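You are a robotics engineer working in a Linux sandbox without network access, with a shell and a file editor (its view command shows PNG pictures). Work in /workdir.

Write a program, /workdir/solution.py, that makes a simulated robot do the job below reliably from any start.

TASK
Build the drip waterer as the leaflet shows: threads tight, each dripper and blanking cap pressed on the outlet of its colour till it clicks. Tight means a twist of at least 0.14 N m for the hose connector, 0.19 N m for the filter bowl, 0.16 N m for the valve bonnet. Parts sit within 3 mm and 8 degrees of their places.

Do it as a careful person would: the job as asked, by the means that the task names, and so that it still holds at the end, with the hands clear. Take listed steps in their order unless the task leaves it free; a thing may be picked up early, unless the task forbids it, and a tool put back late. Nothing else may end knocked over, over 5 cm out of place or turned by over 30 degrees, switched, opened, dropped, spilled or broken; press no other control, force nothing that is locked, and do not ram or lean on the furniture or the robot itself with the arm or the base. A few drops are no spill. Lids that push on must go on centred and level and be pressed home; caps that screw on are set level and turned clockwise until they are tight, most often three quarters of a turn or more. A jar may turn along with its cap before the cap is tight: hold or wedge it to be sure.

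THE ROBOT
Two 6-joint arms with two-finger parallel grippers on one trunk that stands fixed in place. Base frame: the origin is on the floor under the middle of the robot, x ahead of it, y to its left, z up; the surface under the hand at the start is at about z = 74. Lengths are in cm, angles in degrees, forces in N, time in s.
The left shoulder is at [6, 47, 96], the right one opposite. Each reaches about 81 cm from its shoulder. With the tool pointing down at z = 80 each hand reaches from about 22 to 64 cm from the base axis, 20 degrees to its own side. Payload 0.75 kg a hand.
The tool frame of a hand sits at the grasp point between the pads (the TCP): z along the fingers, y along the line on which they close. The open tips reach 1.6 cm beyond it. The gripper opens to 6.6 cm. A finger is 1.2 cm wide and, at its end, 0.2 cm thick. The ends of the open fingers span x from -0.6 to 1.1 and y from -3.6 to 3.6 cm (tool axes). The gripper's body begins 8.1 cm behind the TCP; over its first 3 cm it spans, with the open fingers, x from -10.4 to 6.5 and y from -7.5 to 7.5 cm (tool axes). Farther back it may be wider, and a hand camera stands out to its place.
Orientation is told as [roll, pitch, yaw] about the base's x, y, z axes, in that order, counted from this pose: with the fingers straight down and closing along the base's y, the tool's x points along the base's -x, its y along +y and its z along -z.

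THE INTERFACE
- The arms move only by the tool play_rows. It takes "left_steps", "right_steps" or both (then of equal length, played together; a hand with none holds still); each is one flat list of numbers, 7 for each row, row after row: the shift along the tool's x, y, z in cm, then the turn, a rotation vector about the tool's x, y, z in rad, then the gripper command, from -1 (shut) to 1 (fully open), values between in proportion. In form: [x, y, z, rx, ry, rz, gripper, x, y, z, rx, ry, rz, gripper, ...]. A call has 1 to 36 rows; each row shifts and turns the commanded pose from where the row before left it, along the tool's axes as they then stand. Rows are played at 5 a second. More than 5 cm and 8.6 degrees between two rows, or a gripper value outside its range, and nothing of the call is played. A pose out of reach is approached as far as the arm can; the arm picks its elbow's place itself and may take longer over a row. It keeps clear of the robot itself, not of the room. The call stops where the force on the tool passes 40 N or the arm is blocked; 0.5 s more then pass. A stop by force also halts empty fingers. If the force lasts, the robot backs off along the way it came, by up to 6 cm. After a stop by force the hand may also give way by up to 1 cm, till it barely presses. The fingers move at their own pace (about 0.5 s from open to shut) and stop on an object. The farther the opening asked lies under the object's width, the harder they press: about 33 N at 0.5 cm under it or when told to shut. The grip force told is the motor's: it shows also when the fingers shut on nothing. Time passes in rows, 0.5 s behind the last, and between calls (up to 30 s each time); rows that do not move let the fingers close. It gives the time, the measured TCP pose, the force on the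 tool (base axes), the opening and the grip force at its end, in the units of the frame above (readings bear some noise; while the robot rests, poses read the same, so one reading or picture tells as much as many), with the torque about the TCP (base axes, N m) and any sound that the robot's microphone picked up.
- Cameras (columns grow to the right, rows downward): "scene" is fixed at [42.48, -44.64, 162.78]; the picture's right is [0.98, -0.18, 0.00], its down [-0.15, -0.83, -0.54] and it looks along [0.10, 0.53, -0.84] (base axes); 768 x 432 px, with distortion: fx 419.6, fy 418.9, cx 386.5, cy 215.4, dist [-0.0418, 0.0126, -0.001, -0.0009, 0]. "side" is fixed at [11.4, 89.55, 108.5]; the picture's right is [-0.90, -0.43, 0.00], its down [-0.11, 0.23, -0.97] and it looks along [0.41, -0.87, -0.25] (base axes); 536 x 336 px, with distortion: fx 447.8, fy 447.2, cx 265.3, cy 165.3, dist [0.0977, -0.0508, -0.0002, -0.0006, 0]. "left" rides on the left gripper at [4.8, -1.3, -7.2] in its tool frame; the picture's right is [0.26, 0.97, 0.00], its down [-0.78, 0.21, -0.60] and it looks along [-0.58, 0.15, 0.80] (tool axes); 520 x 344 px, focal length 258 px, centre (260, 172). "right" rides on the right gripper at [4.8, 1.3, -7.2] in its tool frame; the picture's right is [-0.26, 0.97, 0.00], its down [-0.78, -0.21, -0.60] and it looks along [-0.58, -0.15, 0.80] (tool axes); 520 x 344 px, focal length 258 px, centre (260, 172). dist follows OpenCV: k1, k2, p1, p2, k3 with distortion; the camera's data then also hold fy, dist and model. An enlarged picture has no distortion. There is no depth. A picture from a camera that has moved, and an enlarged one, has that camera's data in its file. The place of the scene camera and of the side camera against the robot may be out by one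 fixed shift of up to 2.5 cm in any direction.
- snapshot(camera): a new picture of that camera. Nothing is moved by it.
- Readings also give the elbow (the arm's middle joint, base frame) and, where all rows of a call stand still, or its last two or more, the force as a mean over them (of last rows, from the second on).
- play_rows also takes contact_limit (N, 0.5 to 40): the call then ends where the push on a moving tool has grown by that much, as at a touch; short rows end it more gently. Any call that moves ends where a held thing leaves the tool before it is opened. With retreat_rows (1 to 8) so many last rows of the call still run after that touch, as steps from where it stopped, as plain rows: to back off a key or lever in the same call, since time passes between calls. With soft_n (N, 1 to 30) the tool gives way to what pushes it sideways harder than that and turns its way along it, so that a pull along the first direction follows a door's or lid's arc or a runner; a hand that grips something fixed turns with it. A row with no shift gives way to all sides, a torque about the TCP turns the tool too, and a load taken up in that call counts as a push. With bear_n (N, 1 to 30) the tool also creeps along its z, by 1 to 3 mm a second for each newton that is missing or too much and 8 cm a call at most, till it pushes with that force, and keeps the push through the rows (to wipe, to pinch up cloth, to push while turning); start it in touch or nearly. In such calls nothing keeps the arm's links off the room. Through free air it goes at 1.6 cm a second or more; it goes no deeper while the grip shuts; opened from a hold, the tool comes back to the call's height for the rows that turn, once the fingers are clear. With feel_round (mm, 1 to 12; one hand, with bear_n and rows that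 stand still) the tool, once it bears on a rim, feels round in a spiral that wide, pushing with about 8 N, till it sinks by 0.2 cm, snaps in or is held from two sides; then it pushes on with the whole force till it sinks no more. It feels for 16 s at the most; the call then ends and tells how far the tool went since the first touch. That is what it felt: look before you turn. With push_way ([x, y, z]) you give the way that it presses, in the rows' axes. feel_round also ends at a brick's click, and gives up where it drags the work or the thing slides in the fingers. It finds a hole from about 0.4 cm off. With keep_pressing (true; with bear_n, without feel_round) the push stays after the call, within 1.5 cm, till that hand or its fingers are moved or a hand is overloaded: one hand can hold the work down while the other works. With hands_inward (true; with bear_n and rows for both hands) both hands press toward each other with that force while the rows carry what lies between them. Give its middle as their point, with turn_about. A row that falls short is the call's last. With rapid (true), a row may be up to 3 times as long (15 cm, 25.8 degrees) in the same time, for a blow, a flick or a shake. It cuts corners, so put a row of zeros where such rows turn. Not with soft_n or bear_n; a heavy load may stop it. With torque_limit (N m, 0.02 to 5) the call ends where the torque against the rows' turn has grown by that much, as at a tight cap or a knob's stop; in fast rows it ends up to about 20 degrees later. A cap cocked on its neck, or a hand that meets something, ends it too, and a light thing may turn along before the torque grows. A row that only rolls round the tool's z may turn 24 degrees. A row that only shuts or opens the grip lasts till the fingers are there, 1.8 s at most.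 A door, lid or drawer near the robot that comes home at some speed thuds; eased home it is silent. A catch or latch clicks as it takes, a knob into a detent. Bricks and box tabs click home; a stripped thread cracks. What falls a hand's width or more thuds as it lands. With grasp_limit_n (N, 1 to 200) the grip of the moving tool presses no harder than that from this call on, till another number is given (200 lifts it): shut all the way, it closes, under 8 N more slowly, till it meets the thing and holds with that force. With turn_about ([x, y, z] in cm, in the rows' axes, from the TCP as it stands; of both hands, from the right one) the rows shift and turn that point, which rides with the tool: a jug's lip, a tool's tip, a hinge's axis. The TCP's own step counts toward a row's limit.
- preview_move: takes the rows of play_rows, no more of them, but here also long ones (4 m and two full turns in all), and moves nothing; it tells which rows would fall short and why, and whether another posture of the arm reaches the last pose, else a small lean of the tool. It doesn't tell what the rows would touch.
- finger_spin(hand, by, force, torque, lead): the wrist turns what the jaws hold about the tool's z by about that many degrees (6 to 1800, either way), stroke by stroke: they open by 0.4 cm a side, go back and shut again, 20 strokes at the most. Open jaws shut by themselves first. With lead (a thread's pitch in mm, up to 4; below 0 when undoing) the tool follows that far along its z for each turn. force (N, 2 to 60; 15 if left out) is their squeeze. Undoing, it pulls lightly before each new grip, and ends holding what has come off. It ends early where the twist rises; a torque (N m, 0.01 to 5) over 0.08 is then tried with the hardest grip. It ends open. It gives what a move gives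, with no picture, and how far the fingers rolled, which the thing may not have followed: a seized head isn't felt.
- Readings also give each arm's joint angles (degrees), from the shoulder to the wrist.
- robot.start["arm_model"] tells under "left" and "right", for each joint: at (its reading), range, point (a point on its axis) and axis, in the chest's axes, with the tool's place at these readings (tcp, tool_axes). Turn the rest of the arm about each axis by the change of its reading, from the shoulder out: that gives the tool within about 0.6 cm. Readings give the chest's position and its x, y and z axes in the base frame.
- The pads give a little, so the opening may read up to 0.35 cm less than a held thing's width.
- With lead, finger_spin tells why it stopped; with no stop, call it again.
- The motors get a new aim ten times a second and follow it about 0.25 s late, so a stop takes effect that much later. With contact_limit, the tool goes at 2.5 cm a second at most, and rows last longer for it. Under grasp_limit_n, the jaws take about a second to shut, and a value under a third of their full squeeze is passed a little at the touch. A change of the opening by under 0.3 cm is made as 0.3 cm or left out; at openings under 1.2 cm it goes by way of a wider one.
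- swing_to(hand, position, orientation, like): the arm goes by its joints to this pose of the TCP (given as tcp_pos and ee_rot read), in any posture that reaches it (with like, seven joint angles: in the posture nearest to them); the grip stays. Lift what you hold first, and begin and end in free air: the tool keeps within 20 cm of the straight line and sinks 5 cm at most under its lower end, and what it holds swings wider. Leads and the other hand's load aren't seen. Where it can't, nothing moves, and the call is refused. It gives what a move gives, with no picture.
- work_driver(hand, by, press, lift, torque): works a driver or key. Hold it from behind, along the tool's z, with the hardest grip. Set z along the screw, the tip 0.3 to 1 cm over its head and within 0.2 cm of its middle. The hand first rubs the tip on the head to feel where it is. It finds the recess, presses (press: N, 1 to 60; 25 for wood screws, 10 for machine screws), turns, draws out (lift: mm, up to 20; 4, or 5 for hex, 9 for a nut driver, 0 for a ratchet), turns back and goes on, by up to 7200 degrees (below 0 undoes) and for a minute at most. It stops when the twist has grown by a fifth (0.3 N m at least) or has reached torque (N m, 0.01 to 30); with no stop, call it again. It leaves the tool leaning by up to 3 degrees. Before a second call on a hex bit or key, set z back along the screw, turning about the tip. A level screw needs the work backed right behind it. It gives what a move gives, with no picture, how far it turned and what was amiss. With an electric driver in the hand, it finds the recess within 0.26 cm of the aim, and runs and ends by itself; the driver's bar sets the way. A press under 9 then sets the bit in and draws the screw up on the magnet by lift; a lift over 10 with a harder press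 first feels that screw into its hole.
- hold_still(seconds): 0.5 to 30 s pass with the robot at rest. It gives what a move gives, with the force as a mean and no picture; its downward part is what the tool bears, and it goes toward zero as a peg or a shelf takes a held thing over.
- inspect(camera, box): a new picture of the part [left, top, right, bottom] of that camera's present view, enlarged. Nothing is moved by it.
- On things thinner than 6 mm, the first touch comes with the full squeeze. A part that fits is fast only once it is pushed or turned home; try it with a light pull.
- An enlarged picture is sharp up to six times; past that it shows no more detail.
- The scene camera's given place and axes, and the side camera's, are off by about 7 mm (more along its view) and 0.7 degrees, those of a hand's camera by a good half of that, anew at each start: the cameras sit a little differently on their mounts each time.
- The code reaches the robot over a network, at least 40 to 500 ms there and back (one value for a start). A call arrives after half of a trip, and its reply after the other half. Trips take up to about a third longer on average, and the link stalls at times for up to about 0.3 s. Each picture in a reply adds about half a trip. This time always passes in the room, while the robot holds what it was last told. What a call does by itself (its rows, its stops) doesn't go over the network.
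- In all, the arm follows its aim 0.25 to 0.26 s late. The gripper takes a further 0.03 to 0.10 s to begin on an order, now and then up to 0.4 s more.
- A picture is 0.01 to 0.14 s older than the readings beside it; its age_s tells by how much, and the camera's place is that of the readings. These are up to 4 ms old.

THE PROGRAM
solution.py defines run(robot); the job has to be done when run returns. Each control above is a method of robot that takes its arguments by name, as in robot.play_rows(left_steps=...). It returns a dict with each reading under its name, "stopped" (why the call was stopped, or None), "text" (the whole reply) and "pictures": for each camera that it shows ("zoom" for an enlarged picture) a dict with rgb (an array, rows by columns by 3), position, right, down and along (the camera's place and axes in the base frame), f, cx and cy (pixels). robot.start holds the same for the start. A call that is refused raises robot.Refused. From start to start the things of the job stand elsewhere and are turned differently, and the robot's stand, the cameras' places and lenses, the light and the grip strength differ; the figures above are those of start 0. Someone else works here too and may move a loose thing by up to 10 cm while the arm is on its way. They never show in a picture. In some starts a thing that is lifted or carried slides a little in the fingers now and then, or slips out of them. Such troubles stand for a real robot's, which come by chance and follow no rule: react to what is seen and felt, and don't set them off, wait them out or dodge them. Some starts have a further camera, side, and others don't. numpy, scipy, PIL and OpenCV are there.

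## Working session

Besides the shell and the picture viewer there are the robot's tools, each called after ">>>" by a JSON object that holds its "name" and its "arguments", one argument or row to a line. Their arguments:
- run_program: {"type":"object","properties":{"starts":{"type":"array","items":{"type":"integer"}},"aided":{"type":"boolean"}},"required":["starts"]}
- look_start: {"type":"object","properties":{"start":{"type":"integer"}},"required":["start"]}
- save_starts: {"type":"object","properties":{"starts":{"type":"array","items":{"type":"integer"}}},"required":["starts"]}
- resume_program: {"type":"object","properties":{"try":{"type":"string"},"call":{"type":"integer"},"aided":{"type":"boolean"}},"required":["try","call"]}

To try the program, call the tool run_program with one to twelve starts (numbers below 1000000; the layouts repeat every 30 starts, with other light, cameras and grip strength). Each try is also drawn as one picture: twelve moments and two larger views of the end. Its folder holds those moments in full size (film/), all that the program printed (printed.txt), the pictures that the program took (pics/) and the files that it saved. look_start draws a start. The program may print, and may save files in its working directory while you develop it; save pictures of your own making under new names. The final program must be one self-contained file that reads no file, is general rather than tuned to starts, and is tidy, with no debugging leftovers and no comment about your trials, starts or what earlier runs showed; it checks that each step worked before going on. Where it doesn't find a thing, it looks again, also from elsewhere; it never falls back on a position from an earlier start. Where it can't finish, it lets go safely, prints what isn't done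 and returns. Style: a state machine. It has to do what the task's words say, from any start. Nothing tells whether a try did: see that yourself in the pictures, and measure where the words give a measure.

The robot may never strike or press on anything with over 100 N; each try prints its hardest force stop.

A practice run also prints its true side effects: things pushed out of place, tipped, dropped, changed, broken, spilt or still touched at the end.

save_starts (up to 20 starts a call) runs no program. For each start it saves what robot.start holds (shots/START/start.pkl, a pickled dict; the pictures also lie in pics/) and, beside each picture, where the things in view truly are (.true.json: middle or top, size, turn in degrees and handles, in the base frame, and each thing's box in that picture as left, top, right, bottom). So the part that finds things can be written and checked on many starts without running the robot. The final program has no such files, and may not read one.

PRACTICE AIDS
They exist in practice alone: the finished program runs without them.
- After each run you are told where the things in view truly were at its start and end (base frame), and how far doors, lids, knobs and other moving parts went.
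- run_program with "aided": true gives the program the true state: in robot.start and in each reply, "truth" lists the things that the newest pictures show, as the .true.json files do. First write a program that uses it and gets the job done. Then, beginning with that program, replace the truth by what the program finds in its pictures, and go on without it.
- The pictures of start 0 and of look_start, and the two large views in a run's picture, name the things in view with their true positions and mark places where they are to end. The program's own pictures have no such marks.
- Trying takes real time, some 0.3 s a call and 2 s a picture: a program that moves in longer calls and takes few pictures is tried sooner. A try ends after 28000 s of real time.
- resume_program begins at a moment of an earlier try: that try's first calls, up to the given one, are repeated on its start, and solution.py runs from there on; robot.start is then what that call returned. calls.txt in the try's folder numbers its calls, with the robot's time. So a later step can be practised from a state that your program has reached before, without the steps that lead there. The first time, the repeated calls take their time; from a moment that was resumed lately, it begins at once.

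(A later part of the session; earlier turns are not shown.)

```bash
cd /workdir; cat src/h_job.py | head -520
```

```text
# ---------------------------------------------------------------- the job

class Step:
    """A step of the leaflet.

    The part's foot is free above the height clear, meets its seat at entry, and stops at rest."""

    def __init__(self, stage, kind, seat, clear, entry, rest, twist=None):
        self.stage, self.kind, self.seat, self.twist = stage, kind, np.array(seat, float), twist
        self.clear, self.entry, self.rest = clear, entry, rest
        self.clicks = kind in RIGHT_KINDS
        self.combing, self.fast, self.tries = 0.24 if self.clicks else 0.0, False, 0


def leaflet_steps(outlet_kinds):
    """The steps in their order; the twists are readings, which hold the wrist's friction too."""
    tap, filter_, valve = ((PORTS[name][0], 0, SEAT_Z) for name in ("tap", "filter", "valve"))
    steps = [Step(1, SCREEN, filter_, NECK_Z, NECK_Z, SEAT_Z),
             Step(2, BOWL, filter_, 11.0, NECK_Z, 6.7, twist=0.36),
             Step(3, PISTON, valve, NECK_Z, NECK_Z, SEAT_Z),
             Step(4, SPRING, np.add(valve, 2.4 * UP), 9.2, 9.2, 8.2),
             Step(5, BONNET, valve, 10.2, NECK_Z, 6.4, twist=0.32),
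             Step(6, CONNECTOR, tap, NECK_Z, NECK_Z, 6.4, twist=0.30)]
    steps += [Step(8 if kind is CAP else 7, kind, (*outlet, SEAT_Z), 6.8, 6.8, 5.8)
              for outlet, kind in zip(OUTLETS, outlet_kinds)]
    return sorted(steps, key=lambda step: step.stage)


# Views of the manifold: place along it, distance, then tilt, yaw and spin of the tool in degrees.
CALIBRATION_VIEWS = [(0, 38, 5, 0, 0), (-3, 30, 25, 20, 0), (0, 28, 0, 0, 70), (3, 28, 0, 0, 140), (0, 26, 20, -30, 40),
                     (-3, 24, -10, 0, 0), (0, 28, 20, 30, -50), (3, 30, 0, 0, -110), (0, 22, 10, 0, -20)]
# Views of an arm's part of the table: bearing from the middle of that part in degrees, reach, spin of the tool.
TABLE_VIEWS = [(0, 38, 0), (0, 54, 0), (0, 69, 0), (22, 62, 20), (22, 44, 20), (-22, 44, -20), (-22, 62, -20),
               (0, 74, 30), (0, 48, 60), (35, 55, 0), (-35, 55, 0)]
# Rounds of such views: distance, then added bearing and spin in degrees.
SURVEY_ROUNDS = [(34, 0, 0), (27, 11, 40), (30, -11, -40)]
# Close views of a part that may have fallen over: tilt, yaw and spin of the tool in degrees.
CLOSE_VIEWS = [(0, 0, 0), (25, 50, 0), (25, -50, 0), (0, 0, 130)]
# So far a part may sink home by itself where the fingers can't go deeper.
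LAST_DROP = 0.15
LOOSE_FIT = np.diag([1, 1, 1, 0.05, 0.05, 0.05]) ** 2


def held_modes(kind):
    """How a part may sit off its expected place between the pads."""
    pivot, pitch, roll = kind.tips + 0.6, 2 * DEG, 0.7 * DEG
    return np.array([(0.2, 0, 0, 0, 0, 0), (0, 0.1, 0, 0, 0, 0), (0, 0, 0.25, 0, 0, 0),
                     (-pivot * pitch, 0, 0, 0, pitch, 0), (0, pivot * roll, 0, roll, 0, 0)])


class GiveUp(Exception):
    """The job can't be finished."""


class Job:
    """The state machine: each state does one thing, checks it and names the next state."""

    def __init__(self, robot):
        self.robot, self.arms = robot, [Arm(robot, "left"), Arm(robot, "right")]
        self.calibration, self.room = Calibration(self.arms), Room()
        self.arm, self.steps, self.rings = None, None, [[] for _ in OUTLETS]
        self.part = self.step = self.spot = self.grip = self.place = self.pull_plan = None
        self.held = self.grasped = self.taken = self.pitches = None
        self.counts, self.lacking, self.sighted, self.released = collections.Counter(), [], False, False

    def run(self):
        state = self.calibrate
        while state is not None:
            try:
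                self.count("states", 600, "too many attempts")
                state = state()
            except Dropped:
                state = self.after_drop
            except (Obstructed, self.robot.Refused):
                state = self.after_bump
            except GiveUp as reason:
                state = self.give_up(reason)

    # ------------------------------------------------------------ helpers

    def count(self, what, limit, reason):
        self.counts[what] += 1
        if self.counts[what] > limit:
            raise GiveUp(reason)
        return self.counts[what] - 1

    def use(self, arm):
        """Gives the table to this arm."""
        other = self.arms[arm is self.arms[0]]
        if self.arm is not arm:
            self.arm = other
            other.park()
        self.arm = arm
        return arm

    def arm_for(self, kind):
        return self.arms[kind in RIGHT_KINDS]

    def view(self, target, distance, tilt=0, yaw=0, spin=0):
        """A picture of the target from a new viewpoint, or None where the arm can't get there."""
        pose = viewpoint(self.arm, np.asarray(target, float), distance, tilt * DEG, yaw * DEG, spin * DEG)
        if pose is None:
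            return None
        self.arm.opening = FULL_OPENING
        self.arm.travel(pose)
        return self.arm.photograph()

    def see_manifold(self, picture, added=()):
        """Measures the manifold near its last place; tells whether it is there."""
        guess, covariance = self.calibration.expect(self.arm)
        mounted = self.room.mounted_cylinders(added)
        for search in (False, True)[int(np.trace(covariance[:3, :3]) > 0.3 ** 2):]:
            start = search_manifold(picture, guess, covariance + 0.02 * LOOSE_FIT, mounted) if search else None
            pose, information, matched, expected = fit_manifold([picture], guess, LOOSE_FIT, mounted, start)
            if matched > (max(0.42 * expected, 25) if search else max(0.3 * expected, 10)):
                self.calibration.add(self.arm, pose, information)
                self.room.manifold = self.calibration.manifold
                picture.pose = self.arm.pose @ self.arm.camera
                for ring, colours in zip(self.rings, ring_colours(picture, pose, mounted)):
                    ring += list(colours)
                return True
        return False

    def find_manifold(self):
        """Looks for the manifold from high above, with no idea of where it stands."""
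        for x, y, yaw in [(52, 11, 25), (60, 11, 0), (44, 11, 25), (52, 22, 10), (52, 0, 40)]:
            picture = self.view((x, y, TABLE), 46, 5, yaw)
            place = spot_manifold(picture) if picture else None
            for turned in (0, np.pi) if place else ():
                pose = on_table(place[0], place[1], place[2] + turned)
                self.calibration.relocate(pose, 2.0 if self.room.manifold is None else 1.0, 4 * DEG)
                if self.see_manifold(picture):
                    return
        raise GiveUp("the manifold can't be found")

    def measure_manifold(self, views):
        """Looks at the manifold from these viewpoints, and searches for it where it has gone."""
        misses = 0
        for along, distance, *angles in views:
            picture = self.view(apply(self.room.manifold, (along + 2 - 4 * self.arm.sign, -1, 4)), distance, *angles)
            misses = 0 if picture is None or self.see_manifold(picture) else misses + 1
            if misses == 2:
                self.find_manifold()

    def see_seated(self, picture, above=0.0):
        """Measures the manifold, and how far the part stands off its seat; None where it isn't there."""
        step = self.step
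        self.calibration.relocate(self.room.manifold, 0.4, 1.2 * DEG)
        self.see_manifold(picture, [(step.kind, step.seat)])
        seat = self.room.manifold @ frame(None, step.seat)
        seen, support = fit_resting(picture, step.kind, shifted(seat, above * UP), 0.4 + above / 2)
        return (inverse(seat) @ seen)[:3, 3] if support > 0.42 else None

    def see_held(self):
        """Measures the part in the fingers, and the manifold under it; tells whether the part is there."""
        picture, kind = self.arm.photograph(), self.part.kind
        if self.arm.width < kind.radius:
            raise Dropped("the fingers are empty")
        pose, support = fit_part(picture, kind, self.grasped, held_modes(kind))
        if support < 0.68:
            slid, better = fit_part(picture, kind, self.held, held_modes(kind) * [[3.5], [1], [3], [3.5], [1]])
            if better > max(support + 0.08, 0.45):
                self.grasped, pose, support = slid, slid, better
        if support > 0.45:
            self.held = pose
        else:
            self.room.upset.add(kind)
        picture.hide(apply(self.held, kind.hull()), 0.01)
        if self.step is not None and self.see_manifold(picture):
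            self.sighted = True
        return support > 0.45

    def foot(self):
        """The foot of the held part in the manifold's frame."""
        return (inverse(self.room.manifold) @ self.arm.pose @ self.arm.camera @ self.held)[:3, 3]

    def hover(self):
        """The tool's pose straight over its grip, with the tips just above the part."""
        pose = self.place @ self.grip
        top = apply(self.place, self.part.kind.hull())[:, 2].max()
        return shifted(pose, (top + 0.7 - apply(pose, FINGER[:2])[:, 2].min()) * UP)

    def holding(self, position, yaw):
        """The tool's pose that has the held part upright at the position."""
        return frame(rot_z(yaw), position) @ inverse(self.arm.camera @ self.held)

    def let_go(self, lift=4.0):
        self.arm.unload()
        self.arm.set_fingers(self.arm.width + 0.9)
        self.held = None
        self.arm.lift(lift)

    def plan_freeing(self, part, shunned=()):
        """Plans to move a part, or else a neighbour that keeps the fingers from it; tells whether that can be done."""
        self.count("moves", 25, "there is no room to take the " + part.kind.name)
        plan = plan_move(self.arm_for(part.kind), self.room, part, shunned)
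        alone = plan or plan_move(self.arm_for(part.kind), self.room.only(part), part, shunned)
        if alone and not plan:
            points = apply(alone.place @ alone.grip, gripper_points(round(2 * part.kind.radius + 1.4, 1)))
            shunned = [*shunned, *points[points[:, 2] < TABLE + 8]]
            gaps = {other: self.room.only(other).clearance(points) for other in self.room.loose if other is not part}
            for other in sorted(gaps, key=gaps.get):
                if gaps[other] < 1.3 and not plan:
                    plan = plan_move(self.arm_for(other.kind), self.room, other, shunned)
        if plan:
            self.step, (self.part, self.grip, self.place, self.spot, self.pitches) = None, plan
        return bool(plan)

    # ------------------------------------------------------------ states

    def calibrate(self):
        """Finds the manifold, and by it the errors of both arms and their cameras; reads the rings."""
        for arm in self.arms[::-1]:
            self.use(arm)
            if self.room.manifold is None:
                self.find_manifold()
            self.measure_manifold(CALIBRATION_VIEWS)
        self.steps = leaflet_steps(outlet_kinds(self.rings))
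        return self.choose

    def missing(self, kinds):
        return [kind for kind in kinds if sum(step.kind is kind for step in self.steps)
                > sum(part.kind is kind for part in self.room.loose)]

    def survey(self):
        """Looks over the table for the parts whose places aren't known, each time from other places."""
        self.count("surveys", 20, "parts can't be found")
        distance, swerve, twirl = SURVEY_ROUNDS[self.counts["vain surveys"] % len(SURVEY_ROUNDS)]
        for arm, kinds in zip(self.arms, (LEFT_KINDS, RIGHT_KINDS)):
            for bearing, reach, spin in TABLE_VIEWS:
                if self.missing(kinds):
                    self.use(arm)
                    way = rot_z(((bearing + swerve) * arm.sign + (-8 if arm.sign > 0 else 33)) * DEG)[:, 0]
                    picture = self.view((*(arm.shoulder + reach * way)[:2], TABLE), distance, 0, 0, spin + twirl)
                    if picture is not None:
                        self.room.update(TableView(picture, self.room))
        self.lacking = self.missing(LEFT_KINDS + RIGHT_KINDS)
        self.room.upset.update(self.lacking)
        if self.lacking:
            self.count("vain surveys", 5, "the %s can't be found" % self.lacking[0].name)
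        return self.choose

    def examine(self):
        """Looks closely from several sides whether a part is there, and whether it stands, lies or stands on its head."""
        arm, part, pictures = self.use(self.arm_for(self.part.kind)), self.part, []
        for angles in CLOSE_VIEWS:
            picture = self.view(part.middle, 20, *angles)
            if picture is not None:
                middle = apply(inverse(picture.pose), part.middle)
                pictures.append(arm.photograph(picture.box(middle, part.kind.height / 2 + part.kind.radius + 1)))
        pose, support = fit_posture(pictures, part) if pictures else (None, 0.0)
        if support > 0.55:
            part.pose, part.examined = pose, True
        else:
            self.room.doubt(part)
        return self.choose

    def choose(self):
        """Decides what is to be done next."""
        if not self.steps:
            return self.finish
        if self.released:
            return self.recheck
        self.part = next((part for part in self.room.loose if part.kind in self.room.upset and not part.examined), None)
        if self.part is not None:
            return self.examine
        due = [step.kind for step in self.steps if step.stage == self.steps[0].stage]
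        if (any(kind not in self.lacking for kind in self.missing(LEFT_KINDS + RIGHT_KINDS))
                or not any(part.kind in due for part in self.room.loose)):
            return self.survey
        seats = [step.seat for step in self.steps]
        if reach_lacking(self.room.manifold, self.arms, seats) > (0.9 if self.counts["pulls"] < 4 else 1.8):
            self.pull_plan = plan_pull(self.arms, self.room, seats)
            if self.pull_plan is None:
                raise GiveUp("the manifold is out of reach")
            blocking = in_the_way(self.room, self.pull_plan[-1])
            if not blocking:
                return self.pull
            swept = np.vstack([apply(pose, BORDER_POINTS[::2]) for pose in self.pull_plan[-1]])
            return self.approach if any(self.plan_freeing(part, swept) for part in blocking) else self.pull
        options, self.spot, self.pitches = [], None, [0.0]
        for step, part in itertools.product(self.steps, self.room.loose):
            if step.stage == self.steps[0].stage and part.kind is step.kind and part.upright:
                cost, grip, place = plan_transfer(self.arm_for(part.kind), self.room, part,
                                                  apply(self.room.manifold, step.seat), step.clear - step.rest + 3)
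                options.append((cost, step, part, grip, place))
        if not options:
            fallen = [part for part in self.room.loose if part.kind in due]
            self.part = fallen[0]
            return self.approach if any(self.plan_freeing(part) for part in fallen) else self.look_again
        cost, self.step, self.part, self.grip, self.place = min(
            options, key=lambda option: option[0] + 0.8 * option[1].seat[0] - 10 * min(option[2].score, 1.5))
        if cost == np.inf or (cost > 9 and not self.part.moved):
            if not self.plan_freeing(self.part) and cost == np.inf:
                return self.look_again
        return self.approach

    def look_again(self):
        """Where there is no way to take a part, looks at its corner anew and makes do with less room."""
        tries = self.count(("cramped", self.part.kind), 4, "there is no way to take the " + self.part.kind.name)
        self.room.margin = 0.1 - 0.15 * tries
        self.room.forget([part for part in self.room.loose if norm(part.middle - self.part.middle) < 10])
        return self.relocate

    def pull(self):
        """Pulls the manifold nearer by one of its ports; a long way in stages, as it may swivel."""
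        self.count("pulls", 9, "the manifold can't be pulled into reach")
        arm, pose, opening, shift, sweep = self.pull_plan
        self.use(arm).opening = opening
        self.part = None
        hover = shifted(pose, 3.3 * UP)
        arm.travel(hover)
        arm.settle(hover, across=0.12)
        before = self.room.manifold
        if not self.see_manifold(arm.photograph()) or norm((self.room.manifold - before)[:3, 3]) > 0.4:
            return self.relocate
        arm.sink_to(pose[2, 3])
        arm.set_fingers(0, FULL_SQUEEZE)
        start = arm.pose[:3, 3]
        with contextlib.suppress(Dropped, Obstructed):
            arm.drag(shift / np.ceil(norm(shift) / LONGEST_PULL))
        gone = int(np.clip(round((arm.pose[:3, 3] - start) @ unit(shift)), 0, len(sweep) - 1))
        arm.set_fingers(opening)
        self.room.manifold = sweep[gone]
        return self.relocate

    def relocate(self):
        """Measures the manifold anew after it has moved, and forgets the parts that it may have touched."""
        self.calibration.relocate(self.room.manifold, 1.2, 5 * DEG)
        self.measure_manifold(CALIBRATION_VIEWS[0::4])
        self.room.forget([part for part in self.room.loose
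                          if plate_distance(self.room.manifold, part.middle) < part.kind.radius + 0.6])
        return self.choose

    def approach(self):
        """Looks at the part and its neighbours from above, comes over it and looks again."""
        arm, part, kind = self.use(self.arm_for(self.part.kind)), self.part, self.part.kind
        yaw = (0, 25, -25)[self.count(("approaches", kind), 24, "the " + kind.name + " can't be taken") % 3]
        picture = self.view(part.middle, 23, 0, yaw)
        if picture and any(norm(other.middle - part.middle) < 14 for other in self.room.update(TableView(picture, self.room))):
            return self.choose
        self.place[:3, 3] = part.pose[:3, 3]
        arm.opening = 2 * kind.radius + 1.4
        arm.travel(self.hover())
        seen, support = fit_resting(arm.photograph(), kind, self.place, 0.35)
        if support < 0.4:
            self.room.doubt(part)
            return self.choose
        if support < 0.6 and not part.examined:
            self.room.upset.add(kind)
            return self.choose
        seen[2, 3] = self.place[2, 3] + np.clip(seen[2, 3] - self.place[2, 3], -0.3, 0.3)
        self.place = seen if part.lying else frame(self.place[:3, :3], seen[:3, 3])
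        return self.take

    def take(self):
        """Grips the part and lifts it."""
        arm, kind = self.arm, self.part.kind
        arm.settle(self.hover(), across=0.08)
        arm.sink_to((self.place @ self.grip)[2, 3])
        arm.set_fingers(0, kind.squeeze)
        if abs(arm.width - 2 * kind.radius) > 0.45:
            arm.set_fingers(max(arm.width, 2 * kind.radius) + 1.4)
            self.room.doubt(self.part)
            return self.choose
        self.room.loose.remove(self.part)
        held = inverse(arm.pose) @ self.place
        axis = unit(held[:3, 2] * (1, 0, 1))
        held = frame(np.transpose([np.cross((0, 1, 0), axis), (0, 1, 0), axis]), held[:3, 3] * (1, 0, 1))
        self.held = self.grasped = self.taken = inverse(arm.camera) @ held
        arm.lift(2.5)
        return self.set_down if self.step is None else self.carry

    def set_down(self):
        """Stands the held part on a free spot of the table."""
        arm, part, self.step = self.arm, self.part, None
        self.see_held()
        spots = [*([] if self.spot is None else [self.spot]), *free_spots(arm, self.room, part),
                 np.append(part.middle[:2], TABLE)]
        for pitch, held, spot in itertools.product(self.pitches, (self.held, self.taken), spots):
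            place = landing(arm, self.room, part, spot, pitch, inverse(arm.camera @ held))
            if place is not None:
                break
        else:
            raise GiveUp("there is no room to set down the " + part.kind.name)
        self.held = self.grasped = held
        arm.travel(shifted(place @ inverse(arm.camera @ held), 2.5 * UP))
        self.see_held()
        goal = place @ inverse(arm.camera @ self.held)
        arm.settle(shifted(goal, 1.0 * UP), across=0.4)
        arm.sink_to(goal[2, 3] - 0.05)
        part.pose, part.moved, part.examined = part.kind.resting(arm.pose @ arm.camera @ self.held), True, False
        self.room.loose.append(part)
        self.let_go()
        return self.choose

    def carry(self):
        """Brings the held part over its seat."""
        arm, step = self.arm, self.step
        self.count(("carries", step), 6, "the " + step.kind.name + " can't be brought to its place")
        seat = apply(self.room.manifold, (*step.seat[:2], step.rest + LAST_DROP))
        place = stance(arm, self.room, seat, inverse(arm.camera @ self.held), arm.width + 0.7,
                       step.clear - step.rest + 3)[1]
        if place is None:
            return self.set_down
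        self.place = place
        arm.travel(self.holding(seat + (step.clear - step.rest + 1.5) * UP, heading(place[:, 0])))
        self.calibration.relocate(self.room.manifold, 0.15, 0.4 * DEG)
        self.sighted = False
        return self.align

    def align(self):
        """Sets the part's foot just over its seat, by eye; a snug part starts where the combing begins."""
        arm, step = self.arm, self.step
        outward = self.room.manifold[:3, :3].T @ rot_z(arm.bearing(arm.pose[:3, 3]))[:, 0]
        aim = np.append(step.seat[:2], step.clear + 0.4) - 0.75 * step.combing * outward
        for attempt in range(5):
            if not self.see_held():
                return self.set_down
            if not self.sighted:
                return self.look_wider
            goal = self.holding(apply(self.room.manifold, aim), heading(self.place[:, 0]))
            miss = self.foot() - aim
            if attempt and norm(miss[:2]) < 0.08 + 0.015 * attempt and abs(miss[2]) < 0.3:
                break
            lowest = shifted(goal, (step.rest + LAST_DROP - aim[2]) * UP)
            if self.room.clearance(apply(lowest, gripper_points(round(arm.width, 1)))) < self.room.margin - 0.2:
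                return self.set_down
            arm.settle(goal, (arm.camera @ self.held)[:3, 3], across=0.07, tries=5)
        return self.insert

    def look_wider(self):
        """Looks for the manifold from higher up; where it has gone, sets the part down and searches."""
        self.count("lost", 8, "the manifold can't be seen")
        for _ in range(2):
            self.arm.lift(4.5)
            self.see_held()
            if self.sighted:
                return self.align
        self.set_down()
        return self.relocate

    def insert(self):
        """Lowers the part lightly onto its seat and checks that it went in."""
        arm, step = self.arm, self.step
        arm.snapped = False
        floor = arm.pose[2, 3] - self.foot()[2]
        if step.clear > step.entry:
            arm.sink_to(floor + step.entry + 0.35)
        inside = max(step.entry - 0.27, step.rest + 0.15)
        if step.combing:
            arm.comb((arm.camera @ self.held)[:3, 3], TABLE + inside, step.combing)
        else:
            arm.feel_down(floor + max(step.entry - 0.6, step.rest - 0.1))
        if self.foot()[2] < inside:
            arm.sink_to(floor + step.rest)
        self.see_held()
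        if self.foot()[2] > step.rest + 0.35 and not arm.snapped:
            tries = self.count(("inserts", step), 8, "the " + step.kind.name + " doesn't go in")
            step.combing = min(0.24 + 0.04 * tries, 0.36)
            arm.lift(step.clear + 1.2 - self.foot()[2])
            return self.align
        self.released, step.fast = True, arm.snapped if step.clicks else not step.twist
        self.let_go(step.kind.height - step.kind.tips + 1)
        return self.check if step.fast else self.press if step.clicks else self.screw

    def press(self):
        """Presses the part down with the finger tips till it clicks."""
        arm, step, kind = self.arm, self.step, self.step.kind
        step.tries += 1
        axes = self.place[:3, :3] @ self.grip[:3, :3]
        corner = np.array([0.45 if angle_between(axes[:, 2], -UP) > 4 * DEG else 0.0, 0.0, TIP])
        touch = frame(axes, apply(self.room.manifold, step.seat) + (kind.levels[2] + 0.1) * UP - axes @ corner)
        hover = shifted(touch, (kind.height - kind.levels[2] + 0.7) * UP)
        arm.set_fingers(0.9 if kind is CAP else 1.2, 10)
        arm.settle(hover, corner, across=0.07, tries=6)
        arm.sink_to(touch[2, 3] + 0.3)
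        with contextlib.suppress(Dropped, Obstructed):
            arm.feel_down(touch[2, 3] - 0.15)
            arm.press_home(corner)
        step.fast = arm.snapped
        arm.unload()
        arm.lift(hover[2, 3] + 0.8 - arm.pose[2, 3])
        return self.check

    def screw(self):
        """Turns the part clockwise, stroke by stroke, till it is tight."""
        arm, step, kind = self.arm, self.step, self.step.kind
        strokes = plan_strokes(arm, self.room, apply(self.room.manifold, step.seat), kind)
        step.tries += 1
        if strokes is None:
            raise GiveUp("the " + kind.name + " can't be turned")
        seated, first, last = strokes
        opening, slack, turned = 2 * kind.radius + 0.6, step.rest - step.seat[2], 0.0
        arm.opening = opening + 0.3
        hover = shifted(seated, (slack + kind.height - kind.tips + 0.7) * UP)
        arm.swing(shifted(hover, 1.5 * UP))
        arm.settle(hover, across=0.06)
        while turned < 4.6 * 2 * np.pi:
            arm.sink_to(seated[2, 3] + slack * max(1 - turned / (6 * np.pi), 0))
            arm.set_fingers(0, FULL_SQUEEZE)
            if abs(arm.width - 2 * kind.radius) > 0.45:
                arm.set_fingers(max(opening, arm.width + 0.6))
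                break
            begin, stroke = arm.joints[5], last - arm.joints[5]
            free = arm.push(-slack * stroke / (6 * np.pi) * UP, roll=stroke, roll_step=8 * DEG, torque_limit=0.17)
            step.fast = (not free or arm.twist > 0.6 * step.twist) and self.tighten(last + 6 * DEG)
            turned += arm.joints[5] - begin
            arm.set_fingers(opening)
            if step.fast:
                break
            arm.push((0, 0, 0), roll=first - arm.aim[5])
        arm.lift(kind.height - kind.tips + 1)
        return self.check

    def tighten(self, last):
        """Turns on in small steps while the twist keeps up; tells whether the part is tight."""
        arm, low, high = self.arm, 0, 0
```

```bash
cd /workdir; sed -n 520,620p src/h_job.py; cat src/d_parts.py
```

```text
        arm, low, high = self.arm, 0, 0
        while arm.joints[5] < last and low < 4 and high < 2:
            high = high + 1 if arm.twist > self.step.twist else 0
            low = low + 1 if arm.twist < 0.45 * self.step.twist else 0
            if high < 2:
                arm.push((0, 0, 0), roll=(0.7 if high else 3) * DEG)
        return high == 2

    def check(self):
        """Looks whether the part is home on its seat."""
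        seen = self.see_seated(self.arm.photograph())
        return self.tick_off if self.step.fast and seen is not None and norm(seen) < 0.45 else self.recheck

    def recheck(self):
        """Looks at the seat from above; goes on with the part where it is there, else searches for it."""
        arm, step, kind = self.use(self.arm_for(self.step.kind)), self.step, self.step.kind
        slack = 0.0 if step.fast else step.rest - step.seat[2]
        for yaw in (0, 30, -30):
            picture = self.view(apply(self.room.manifold, step.seat + kind.height / 2 * UP), 18, 10, yaw)
            seen = None if picture is None else self.see_seated(picture, slack / 2)
            if seen is not None and norm(seen[:2]) < 0.45:
                break
        else:
            if step.fast and step.tries:
                return self.tick_off
            self.released = step.fast = False
            self.room.upset.add(kind)
            return self.choose
        if step.twist and seen[2] > 0.35:
            step.fast = False
        if step.fast or step.tries >= 4:
            return self.tick_off
        self.place[:3, 3] = apply(self.room.manifold, step.seat)
        arm.travel(shifted(self.place @ self.grip, (kind.height + 2) * UP))
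        return self.press if step.clicks else self.screw

    def tick_off(self):
        """Closes the step."""
        if not self.step.fast:
            print("Not done: the %s is on its seat, but not fast." % self.step.kind.name)
        self.room.mounted.append((self.step.kind, self.step.seat))
        self.steps.remove(self.step)
        self.released, self.room.margin = False, USUAL_MARGIN
        return self.choose

    def after_drop(self):
        """Looks round where the part has slipped out; where that was over its seat, it may be on it."""
        self.count("drops", 8, "parts keep slipping from the fingers")
        arm, step, below = self.arm, self.step, np.append(self.arm.pose[:2, 3], TABLE)
        held, self.held = self.held, None
        arm.rise()
        if held is not None:
            self.room.upset.add(self.part.kind)
            if step is not None and norm((apply(self.room.manifold, step.seat) - below)[:2]) < 3:
                self.released, step.fast = True, not (step.clicks or step.twist)
            for yaw in (0, 45, -45):
                picture = self.view(below, 30, 0, yaw) if self.missing([self.part.kind]) else None
                if picture is not None:
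                    self.room.update(TableView(picture, self.room))
        return self.choose

    def after_bump(self):
        """Backs off from whatever stopped the arm."""
        self.count("bumps", 10, "the arm keeps being stopped")
        if self.held is None:
            self.arm.set_fingers(max(self.arm.opening, self.arm.width + 0.6))
        self.arm.rise()
        if self.held is not None:
            return self.set_down
        return self.calibrate if self.steps is None else self.relocate

    def finish(self):
        """Takes the hands clear."""
        for arm in self.arms:
            arm.park()

    def give_up(self, reason):
        """Lets go safely and tells what isn't done."""
        print("Not finished: %s. Not done: %s." % (
            reason, ", ".join(step.kind.name for step in self.steps) if self.steps else "all steps"))
        with contextlib.suppress(Dropped, Obstructed, GiveUp, self.robot.Refused):
            if self.held is not None:
                self.set_down()
            self.arm.set_fingers(max(self.arm.opening, self.arm.width + 0.6))
            self.finish()


def run(robot):
    Job(robot).run()

# ---------------------------------------------------------------- the parts
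# A part's frame: origin in the middle of its foot, z along its axis.

class Kind:
    """A kind of part: a stack of (radius, top, colour) cylinders with holes in its foot and top, and how it is gripped.

    Its key colour tells it best from the table; the allowance is for edges that show poorly."""

    def __init__(self, name, stack, holes, tips, squeeze, key=None, allowance=0.0):
        self.name, self.tips, self.squeeze, self.allowance = name, tips, squeeze, allowance
        self.mouth, self.bore = holes
        self.radii = np.array([layer[0] for layer in stack])
        self.levels = np.array([0.0] + [layer[1] for layer in stack])
        self.colours = [layer[2] for layer in stack]
        self.radius, self.height, self.key = self.radii.max(), self.levels[-1], key or self.colours[-1]
        self.skin, self.skin_colours, self.skin_areas = map(np.array, zip(*self.patches()))
        shoulder = self.levels[1:][self.radii > 0.7 * self.radius].max()
        self.waist, self.blunt = shoulder / 2, shoulder > self.height - 0.3
        self.halo = np.array([(self.radius + 0.35) * way + (way[0] < 0) * shoulder * UP for way in circle(12)
                              if way[0] > -0.9 or self.blunt]
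                             + [(0, side * (self.radius + 0.35), share * shoulder) for side in (-1, 1) for share in (0.3, 0.7)])
        # Groups of ways to rest on the table: standing, lying, and on its head where that looks different.
        self.postures = [[np.eye(4)], [frame(rot_z(yaw * DEG)) @ self.posture(90 * DEG) for yaw in range(0, 360, 15)]]
        self.postures += [[self.posture(np.pi)]] if self.blunt and not self.bore else []

    def patches(self):
        """Patches of the side toward +x and of both ends: place, colour, and area as seen from +x, +z and -z."""
        for k, (radius, low, high, colour) in enumerate(self.layers()):
            count, inner = max(1, round((high - low) / 0.6)), self.radii[k + 1:].max(initial=self.bore)
            for row, share in itertools.product(range(count), (-0.7, -0.25, 0.25, 0.7)):
                place = radius * np.sqrt(1 - share ** 2), radius * share, low + (row + 0.5) * (high - low) / count
                yield place, colour, (radius * (high - low) / count / 2, 0, 0)
            for share, way in itertools.product((0.35, 0.7) if radius > inner + 0.1 else (), circle(8)):
                area = (radius ** 2 - inner ** 2) * 0.375 * share
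                yield (inner + share * (radius - inner)) * way + high * UP, colour, (0, area, 0)
        for way in circle(8):
            yield (self.radii[0] + self.mouth) / 2 * way, self.colours[-1], (0, 0, (self.radii[0] ** 2 - self.mouth ** 2) * np.pi / 8)
        for way in circle(4) if self.bore else ():
            colour = "black" if self.key in HUES else "hollow"
            yield 0.5 * self.bore * way + self.height * UP, colour, (0, np.pi * self.bore ** 2 / 4, 0)

    def layers(self):
        return zip(self.radii, self.levels[:-1], self.levels[1:], self.colours)

    def hull(self):
        return np.vstack([circle(12) * radius + level * UP for radius, *levels, _ in self.layers() for level in levels])

    def posture(self, pitch):
        """The part's frame when it touches the table at this pitch, with its waist over the origin."""
        lowest = min((level - self.waist) * np.cos(pitch) - radius * abs(np.sin(pitch))
                     for radius, *levels, _ in self.layers() for level in levels)
        return frame(rot_y(pitch), -lowest * UP) @ frame(None, -self.waist * UP)

    def resting(self, pose):
        """The nearest pose in which the part stands, lies or stands on its head on the table."""
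        pitch = np.round(angle_between(pose[:3, 2], UP) / (np.pi / 2)) * np.pi / 2
        return on_table(*apply(pose, self.waist * UP)[:2], heading(pose[:, 2])) @ self.posture(pitch)

    def hides(self, points, eye):
        """Whether the part stands between each point and the eye."""
        way = eye - points
        rise = np.where(np.abs(way[:, 2]) < 1e-6, 1e-6, way[:, 2])
        nearest = -(points[:, :2] * way[:, :2]).sum(1) / np.maximum((way[:, :2] ** 2).sum(1), 1e-9)
        hidden = np.zeros(len(points), bool)
        for radius, low, high, _ in self.layers():
            ends = np.clip(np.sort([(low + 0.01 - points[:, 2]) / rise, (high - 0.01 - points[:, 2]) / rise], 0), 0, 1)
            closest = points[:, :2] + np.clip(nearest, *ends)[:, None] * way[:, :2]
            hidden |= (ends[1] > ends[0]) & (np.linalg.norm(closest, axis=1) < radius - 0.01)
        return hidden

    def edges(self, eye, spacing=0.16):
        """Points and tangents on the rims, colour borders and flanks that the eye sees."""
        rims = [(self.radii[0], 0.0), (self.radii[-1], self.height)]
        rims += [hole for hole in [(self.mouth, 0.0), (self.bore, self.height)] if hole[0]]
        rims += [(max(self.radii[k - 1:k + 1]), self.levels[k]) for k in range(1, len(self.radii))]
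        points, tangents = [], []
        for radius, level in rims:
            ways = circle(int(2 * np.pi * radius / spacing))
            points.append(ways * radius + level * UP)
            tangents.append(np.cross(UP, ways))
        for radius, low, high, _ in self.layers():
            if norm(eye[:2]) > 1.5 * radius:
                levels = np.arange(low + spacing, high - spacing / 2, spacing)[:, None]
                for side in (-1, 1):
                    angle = heading(eye) + side * np.arccos(radius / norm(eye[:2]))
                    points.append(radius * rot_z(angle)[:, 0] + levels * UP)
                    tangents.append(np.tile(UP, (len(levels), 1)))
        points, tangents = np.vstack(points), np.vstack(tangents)
        seen = ~self.hides(points, eye)
        return points[seen], tangents[seen]


SCREEN = Kind("filter screen", [(1.35, 0.57, "ivory"), (1.32, 2.3, "slate"), (1.35, 2.87, "ivory"),
                                (1.32, 4.63, "slate"), (1.37, 5.2, "ivory")], (1.13, 1.13), 2.8, 14, "hollow", 0.1)
BOWL = Kind("filter bowl", [(2.41, 5.98, "teal"), (2.24, 6.2, "teal")], (1.95, 0), 3.4, 25)
PISTON = Kind("valve piston", [(0.83, 0.37, "brass"), (0.88, 0.67, "black"), (0.86, 2.39, "brass"),
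                               (0.39, 3.28, "brass"), (0.3, 3.4, "brass")], (0, 0), 1.45, 16)
SPRING = Kind("valve spring", [(0.68, 1.9, "steel")], (0.53, 0.53), 0.7, 8, allowance=0.2)
BONNET = Kind("valve bonnet", [(1.815, 4.9, "pale"), (1.63, 5.1, "grey")], (1.36, 0), 3.2, 25)
CONNECTOR = Kind("hose connector", [(1.62, 1.7, "orange"), (1.45, 1.9, "orange"), (0.79, 2.7, "orange"),
                                    (0.98, 2.9, "orange"), (0.79, 3.62, "orange"), (0.88, 3.82, "black"),
                                    (0.8, 4.18, "orange"), (0.72, 4.3, "orange")], (1.08, 0.43), 0.6, 25)
DRIPPERS = {colour: Kind(colour + " dripper", [(1.22, 1.8, colour), (1.04, 2.0, colour), (0.3, 2.95, colour),
                                               (0.2, 3.1, colour)], (0.55, 0), 0.65, 200)
            for colour in ("red", "green", "yellow", "blue")}
CAP = Kind("blanking cap", [(0.98, 1.6, "pale"), (0.78, 1.8, "white")], (0.55, 0), 0.55, 200)
LEFT_KINDS = [SCREEN, BOWL, PISTON, SPRING, BONNET, CONNECTOR]
RIGHT_KINDS = [*DRIPPERS.values(), CAP]


def visible_edges(picture, kind, pose):
    """The edges of a part (its pose in the camera's frame) that the picture can show."""
    points, tangents = kind.edges(inverse(pose)[:3, 3])
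    keep = picture.sees(apply(pose, points))
    return points[keep], tangents[keep]


def visible_skin(picture, kind, pose):
    """Points of the part's own colour that the picture can show, with their shares of its area."""
    eye = inverse(pose)[:3, 3]
    points = kind.skin @ rot_z(heading(eye)).T
    areas = kind.skin_areas @ (norm(eye[:2]), max(eye[2] - kind.height, 0), max(-eye[2], 0))
    keep = picture.sees(apply(pose, points)) & ~kind.hides(points, eye) & ~np.isin(kind.skin_colours, ("black", "hollow"))
    return points[keep], areas[keep] / max(areas[keep].sum(), 1e-6)


def cut_out(picture, pose, kind, margin):
    """Maps of the picture about a part: thin edges as doubled-angle vectors, and likeness to the part's colour.

    Gives also their corner and the pixels to the cm."""
    middle = apply(pose, kind.height / 2 * UP)
    half = (np.hypot(kind.radius, kind.height / 2) + margin) * picture.f / max(middle[2], 3) * 1.3
    low = np.clip(picture.project(middle) - half, 0, picture.size - 8).astype(int)
    high = np.clip(picture.project(middle) + half, low + 8, picture.size).astype(int)
    scale = picture.f / max(middle[2], 3)
    tint = Shades(picture.colour[low[1]:high[1], low[0]:high[0]]).roughly(kind.key)
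    tones = cv2.GaussianBlur(picture.tones[low[1]:high[1], low[0]:high[0]], (0, 0), max(0.4, 0.025 * scale))
    dx, dy = (cv2.Sobel(tones, cv2.CV_32F, *order, scale=0.125) for order in ((1, 0), (0, 1)))
    field = np.dstack([(dx * dx - dy * dy).sum(2), 2 * (dx * dy).sum(2)])
    energy = np.linalg.norm(field, axis=2)
    around = cv2.dilate(energy, np.ones((max(3, int(0.1 * scale) | 1),) * 2, np.uint8))
    return field / (around + (80 / max(scale, 20)) ** 2)[..., None], tint, low, scale


def search_part(picture, kind, guess, modes):
    """Coarse weights of the modes (steps of one standard deviation in the part's frame) that fit the picture."""
    points, tangents = visible_edges(picture, kind, guess)
    if len(points) < 10:
        return np.zeros(len(modes))
    spread = np.linalg.norm(modes[:, :3], axis=1).max()
    field, tint, corner, scale = cut_out(picture, guess, kind, 3 * spread)
    skin, areas = visible_skin(picture, kind, guess)
    random = np.random.default_rng(0)
    draws = random.normal(size=(1200, len(modes))) * 1.2
    draws[0] = 0
    for blur in np.geomspace(np.clip(0.35 * spread, 0.06, 0.2), 0.035, 5):
        soft = np.pad(cv2.GaussianBlur(field, (0, 0), max(blur * scale, 0.5)) * (blur / 0.035) ** 0.7,
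                      ((1, 1), (1, 1), (0, 0)))
        steps = draws @ modes
        turns = guess[:3, :3] @ Rotation.from_rotvec(steps[:, 3:]).as_matrix()
        moved = points @ turns.transpose(0, 2, 1) + apply(guess, steps[:, :3])[:, None]
        pixels = picture.project(moved)
        along = unit(picture.project(moved + 0.01 * tangents @ turns.transpose(0, 2, 1)) - pixels)
        found = sample(soft, pixels - corner + 1)
        match = found[..., 0] * (along[..., 1] ** 2 - along[..., 0] ** 2) - 2 * found[..., 1] * along.prod(-1)
        scores = 60 * match.mean(1) - 0.5 * (draws ** 2).sum(1)
        if len(skin):
            patches = skin @ turns.transpose(0, 2, 1) + apply(guess, steps[:, :3])[:, None]
            scores += 50 * np.minimum(sample(tint, picture.project(patches) - corner) @ areas, 0.7)
        elite = draws[np.argsort(-scores)[:25]]
        scatter = 0.3 * np.cov(elite.T) + np.diag((0.4 * blur / np.abs(modes * (1, 1, 1, 2, 2, 2)).max(1)).clip(0, 0.3) ** 2)
        draws = np.vstack([elite, np.repeat(elite, 12, 0) + random.multivariate_normal(0 * elite[0], scatter, 300)])
    return elite[0]


def part_marks(picture, kind, pose, reach):
    """The part's edge points, their image normals and how far (cm) the picture's edges lie off them."""
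    model, tangents = visible_edges(picture, kind, pose)
    if len(model) < 10:
        return np.zeros((0, 3)), np.zeros((0, 2)), np.zeros((0, 2)), np.zeros(0, bool)
    points = apply(pose, model)
    pixels, normals = picture.project(points), image_normals(picture, points, tangents @ pose[:3, :3].T)
    scale = picture.f / points[:, 2]
    offsets, span, flank = np.linspace(-1, 1, 15), np.maximum(reach * scale, 1.6), np.maximum(0.03 * scale, 0.8)
    places = pixels[:, None] + (offsets * span[:, None])[..., None] * normals[:, None]
    across, along = (normals * flank[:, None])[:, None], (normals[:, ::-1] * (-1, 1) * 0.05 * scale[:, None])[:, None]
    step = sum(sample(picture.tones, places + k * along + across) - sample(picture.tones, places + k * along - across)
               for k in (-1, 0, 1)) / 3
    place, height, inner = peak(np.linalg.norm(step, axis=2) * (1 - 0.3 * offsets ** 2), offsets)
    return model, normals, pixels + (place * span)[:, None] * normals, inner & (height > 4)


def likeness(picture, kind, pose):
    """The share of the part's visible surface that has about its colour."""
    skin, areas = visible_skin(picture, kind, pose)
    if not len(skin):
        return 0.0
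    return float(Shades(sample(picture.colour, picture.project(apply(pose, skin))[None])[0]).roughly(kind.key) @ areas)


def fit_part(picture, kind, guess, modes):
    """The part's pose in the camera's frame, and the share of its edges that the picture bears out."""
    weights, support = search_part(picture, kind, guess, modes), 0.0
    expected = 0.9 * len(visible_edges(picture, kind, guess)[0])
    for reach in (0.12, 0.09, 0.07, 0.06):
        model, normals, found, good = part_marks(picture, kind, guess @ step_pose(weights @ modes), reach)
        if not len(model):
            return guess, 0.0
        for _ in range(3):
            pose = guess @ step_pose(weights @ modes)
            points = apply(pose, model)
            scale = picture.f / points[:, 2]
            miss = ((found - picture.project(points)) * normals).sum(1) / scale
            by_shift = normal_rows(picture, points, normals)[:, :3] / scale[:, None] @ pose[:3, :3]
            rows = np.hstack([by_shift, np.cross(model, by_shift)]) @ modes.T
            tolerance = np.maximum(0.45 * reach, 0.6 / scale)
            trust = good / (1 + (miss / tolerance) ** 2) ** 2 / (2 * tolerance) ** 2
            weights = weights + np.linalg.solve(rows.T @ (rows * trust[:, None]) + np.eye(len(modes)),
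                                                rows.T @ (miss * trust) - weights)
            support = float(np.sum(good & (np.abs(miss) < 1.3 * tolerance)) / max(len(model), expected))
    pose = guess @ step_pose(weights @ modes)
    return pose, support * float(ramp(likeness(picture, kind, pose), 0.3, 0.6))


def fit_resting(picture, kind, pose, spread):
    """Fits a part that rests on something, near this pose in the base frame."""
    steps = [np.append(way * spread, 0 * way) for way in np.diag([1, 1, 0.5]) @ pose[:3, :3]]
    turns = np.diag([0.01, 0.01, 0.3 * spread * (abs(pose[2, 2]) < 0.7)]) @ pose[:3, :3]
    steps += [np.append(np.cross(kind.waist * UP, way), way) for way in turns if norm(way)]
    seen, support = fit_part(picture, kind, inverse(picture.pose) @ pose, np.array(steps))
    return picture.pose @ seen, support


def fit_posture(pictures, part):
    """The way of resting near the part's place that the pictures bear out best: its pose and its mean support."""
    kind, fits = part.kind, []
    below = np.append(apply(part.pose, kind.waist * UP)[:2], TABLE)
    for posture in itertools.chain(*kind.postures):
        poses, supports = zip(*[fit_resting(picture, kind, shifted(posture, below), 0.35) for picture in pictures])
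        fits.append((kind.resting(poses[np.argmax(supports)]), np.mean(supports)))
    return max(fits, key=lambda fit: fit[1])
```

```bash
cd /workdir; cat src/a_geometry.py src/b_picture.py src/b_shades.py
```

```text
"""Builds the drip waterer of the leaflet with a two-armed robot.

Lengths are in cm, angles in rad and forces in N.  Poses are 4 x 4 matrices.
"""
import collections
import contextlib
import functools
import itertools

import cv2
import numpy as np
from scipy.spatial import ConvexHull
from scipy.spatial.transform import Rotation

DEG = np.pi / 180
TABLE = 74.0
UP = np.array([0.0, 0.0, 1.0])
TOOL_DOWN = np.diag([-1.0, 1.0, -1.0])


# ---------------------------------------------------------------- geometry

def rot_x(a):
    c, s = np.cos(a), np.sin(a)
    return np.array([[1, 0, 0], [0, c, -s], [0, s, c]])


def rot_y(a):
    c, s = np.cos(a), np.sin(a)
    return np.array([[c, 0, s], [0, 1, 0], [-s, 0, c]])


def rot_z(a):
    c, s = np.cos(a), np.sin(a)
    return np.array([[c, -s, 0], [s, c, 0], [0, 0, 1]])


def turn(vector):
    return Rotation.from_rotvec(vector).as_matrix()


def turn_vector(matrix):
    return Rotation.from_matrix(matrix).as_rotvec()


def frame(rotation=None, position=(0, 0, 0)):
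    pose = np.eye(4)
    if rotation is not None:
        pose[:3, :3] = rotation
    pose[:3, 3] = position
    return pose


def inverse(pose):
    return frame(pose[:3, :3].T, -pose[:3, :3].T @ pose[:3, 3])


def apply(pose, points):
    return np.asarray(points, float) @ pose[:3, :3].T + pose[:3, 3]


def step_pose(step):
    """The pose made of a shift step[:3] and a turn step[3:]."""
    return frame(turn(step[3:]), step[:3])


def pose_step(pose):
    return np.concatenate([pose[:3, 3], turn_vector(pose[:3, :3])])


def shifted(pose, shift):
    return frame(pose[:3, :3], pose[:3, 3] + shift)


def norm(vector):
    return float(np.linalg.norm(vector))


def unit(vectors):
    vectors = np.asarray(vectors, float)
    return vectors / np.maximum(np.linalg.norm(vectors, axis=-1, keepdims=True), 1e-9)


def wrap(angle):
    return (angle + np.pi) % (2 * np.pi) - np.pi


def heading(vector):
    return float(np.arctan2(vector[1], vector[0]))


def angle_between(a, b):
    return float(np.arccos(np.clip(unit(a) @ unit(b), -1, 1)))


def turn_onto(a, b):
    """The smallest turn that takes direction a to direction b."""
    return turn(unit(np.cross(a, b)) * angle_between(a, b))


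def circle(count):
    a = (np.arange(count) + 0.5) * 2 * np.pi / count
    return np.stack([np.cos(a), np.sin(a), 0 * a], -1)


def on_table(x, y, yaw=0.0):
    return frame(rot_z(yaw), (x, y, TABLE))


# ---------------------------------------------------------------- pictures

TONES = np.array([[0.2, 0.6, 0.4], [0.2, -0.6, 0.4], [0.2, 0.0, -0.8]], np.float32)


class Picture:
    """A picture with its pinhole model; points are given in the camera's frame."""

    def __init__(self, data):
        self.f, self.centre = float(data["f"]), np.array([data["cx"], data["cy"]]) - 0.5
        self.rgb = np.ascontiguousarray(data["rgb"], np.uint8)
        if "dist" in data:
            seen = np.array([[self.f, 0, self.centre[0]], [0, data.get("fy", self.f), self.centre[1]], [0, 0, 1]])
            ideal = seen.copy()
            ideal[1, 1] = self.f
            self.rgb = cv2.undistort(self.rgb, seen, np.array(data["dist"], float), None, ideal)
        u, _, v = np.linalg.svd(np.array([data["right"], data["down"], data["along"]], float).T)
        self.pose = frame(u @ v, data["position"])
        self.size = np.array(self.rgb.shape[1::-1])
        self.colour = cv2.GaussianBlur(self.rgb.astype(np.float32), (0, 0), 0.6)
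        self.value = self.colour.max(axis=2)
        self.tones = self.colour @ TONES
        self.hidden, self.solids = np.zeros(self.value.shape, np.uint8), []

    def project(self, points):
        return self.centre + self.f * points[..., :2] / np.maximum(points[..., 2:], 0.5)

    def rays(self, pixels):
        flat = (np.asarray(pixels, float) - self.centre) / self.f
        return np.concatenate([flat, np.ones_like(flat[..., :1])], -1)

    def box(self, point, radius):
        """The part of the picture that shows a ball about the point."""
        half = min(self.f * radius / point[2], self.size.min() / 2)
        middle = np.clip(self.project(point), half, self.size - half)
        return [int(edge) for edge in (*middle - half, *middle + half)]

    def hide(self, points, margin):
        """Marks the convex hull of the points as a thing in the way."""
        self.solids.append(ConvexHull(points).equations)
        hull = cv2.convexHull(np.round(self.project(points)).astype(np.int32))
        cv2.fillConvexPoly(self.hidden, hull, 1)
        cv2.polylines(self.hidden, [hull], True, 1, max(1, int(round(2 * margin * self.f))))

    def shows(self, pixels, border=2):
        inside = np.all((pixels >= border) & (pixels <= self.size - 1 - border), axis=-1)
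        spot = np.clip(np.round(pixels), 0, self.size - 1).astype(int)
        return inside & (self.hidden[spot[..., 1], spot[..., 0]] == 0)

    def sees(self, points):
        """Which points lie in view, with no marked thing before them."""
        pixels = self.project(points)
        seen = np.all((pixels >= 2) & (pixels <= self.size - 3), axis=-1) & (points[:, 2] > 2)
        for faces in self.solids:
            rate = points @ faces[:, :3].T
            crossing = -faces[:, 3] / np.where(np.abs(rate) < 1e-9, 1e-9, rate)
            enter, leave = np.where(rate < 0, crossing, 0).max(1), np.where(rate < 0, 1, crossing).min(1)
            seen &= enter > np.minimum(leave, 0.98)
        return seen


def sample(image, pixels):
    """Image values at a 2-d array of pixel positions."""
    return cv2.remap(image, np.ascontiguousarray(pixels, np.float32), None, cv2.INTER_LINEAR,
                     borderMode=cv2.BORDER_REPLICATE)


def peak(scores, offsets):
    """Place and height of the maximum of each row, and whether it lies inside the row."""
    rows = np.arange(len(scores))
    best = scores.argmax(axis=1)
    mid = np.clip(best, 1, scores.shape[1] - 2)
    a, b, c = scores[rows, mid - 1], scores[rows, mid], scores[rows, mid + 1]
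    fraction = np.clip(0.5 * (a - c) / np.minimum(a - 2 * b + c, -1e-9), -1, 1)
    return offsets[mid] + fraction * (offsets[1] - offsets[0]), b, best == mid


def normal_rows(picture, points, normals):
    """How the pixels move along their normals with a shift and a turn about the camera."""
    x, y, z = points.T
    by_shift = picture.f / z[:, None] * np.stack(
        [normals[:, 0], normals[:, 1], -(normals[:, 0] * x + normals[:, 1] * y) / z], -1)
    return np.hstack([by_shift, np.cross(points, by_shift)])


def image_normals(picture, points, tangents):
    along = unit(picture.project(points + 0.01 * tangents) - picture.project(points))
    return np.stack([along[:, 1], -along[:, 0]], -1)


def hits_cylinder(points, eye, centre, radius, top):
    """Whether an upright cylinder stands between each point and the eye above it."""
    way = eye - points
    last = np.clip((top - points[:, 2]) / np.maximum(way[:, 2], 1e-6), 0, 1)
    start = points[:, :2] - centre
    t = np.clip(-(start * way[:, :2]).sum(1) / np.maximum((way[:, :2] ** 2).sum(1), 1e-9), 0, last)
    return (last > 0) & (np.linalg.norm(start + t[:, None] * way[:, :2], axis=1) < radius)


def hits_box(points, eye, low, high):
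    way = eye - points
    way = np.where(np.abs(way) < 1e-9, 1e-9, way)
    a, b = (low - points) / way, (high - points) / way
    enter, leave = np.minimum(a, b).max(axis=1), np.maximum(a, b).min(axis=1)
    return (enter < leave) & (leave > 0) & (enter < 1)




# ---------------------------------------------------------------- colours
# Colours are judged against that of the table's wood, which takes out the light and the camera's cast.

WOOD = np.array([195, 187, 174], np.float32)
HUES = {"red": (26, 8), "orange": (42, 9), "brass": (66, 13), "yellow": (76, 9), "green": (160, 22),
        "teal": (215, 14), "blue": (253, 13)}


def ramp(values, zero, one):
    return np.clip((values - zero) / (one - zero), 0, 1).astype(np.float32)


class Shades:
    """Tells for an array of colours how much each is like a named colour, from 0 to 1."""

    def __init__(self, colours, wood=WOOD):
        r, g, b = np.moveaxis(colours / wood, -1, 0)
        total, self.light = r + g + b + 0.05, np.maximum(np.maximum(r, g), b)
        red, self.yellow = (r - g) / total, ((r + g) / 2 - b) / total
        self.hue, self.saturation = np.arctan2(self.yellow, red), np.hypot(red, self.yellow)
        self.plain = ramp(self.saturation, 0.17, 0.12)

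    def roughly(self, colour, tolerance=2.0):
        """Likeness that holds in any light and shadow."""
        if colour not in HUES:
            return np.maximum(ramp(self.saturation, 0.24, 0.16), ramp(self.light, 0.25, 0.15))
        off = np.abs(wrap(self.hue - HUES[colour][0] * DEG)) / (HUES[colour][1] * DEG * tolerance)
        return ramp(off, 1.6, 0.7) * ramp(self.saturation, 0.09, 0.16) * ramp(self.light, 0.1, 0.25)

    def on_wood(self, scale):
        """Maps of likeness for a picture of the table with so many pixels to the cm."""
        light, yellow, plain = self.light, self.yellow, self.plain
        mean, square = (cv2.GaussianBlur(light ** power, (0, 0), 0.15 * scale) for power in (1, 2))
        speckle = np.sqrt(np.maximum(square - mean ** 2, 0))
        return {**{colour: self.roughly(colour, 1.0) for colour in HUES},
                "white": plain * ramp(light, 1.02, 1.17) * ramp(yellow, 0.01, -0.01),
                "ivory": plain * ramp(light, 0.6, 0.9) * ramp(yellow, 0.03, 0.005),
                "pale": plain * ramp(light, 0.35, 0.6) * ramp(yellow, 0.012, -0.015) * ramp(speckle, 0.3, 0.18),
                "grey": plain * ramp(light, 0.35, 0.5) * ramp(yellow, -0.008, -0.028),
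                "slate": plain * ramp(light, 0.15, 0.3) * ramp(light, 1.0, 0.78),
                "steel": plain * ramp(speckle, 0.05, 0.12) * ramp(yellow, 0.025, -0.005),
                "black": ramp(light, 0.85, 0.55),
                "hollow": ramp(light, 0.8, 0.55) * np.maximum(ramp(yellow, 0.05, 0.01), ramp(light, 0.3, 0.2)),
                "wood": ramp(self.saturation, 0.13, 0.09) * ramp(yellow, -0.035, -0.02)
                * ramp(light, 0.25, 0.4) * ramp(light, 1.3, 1.2)}
```

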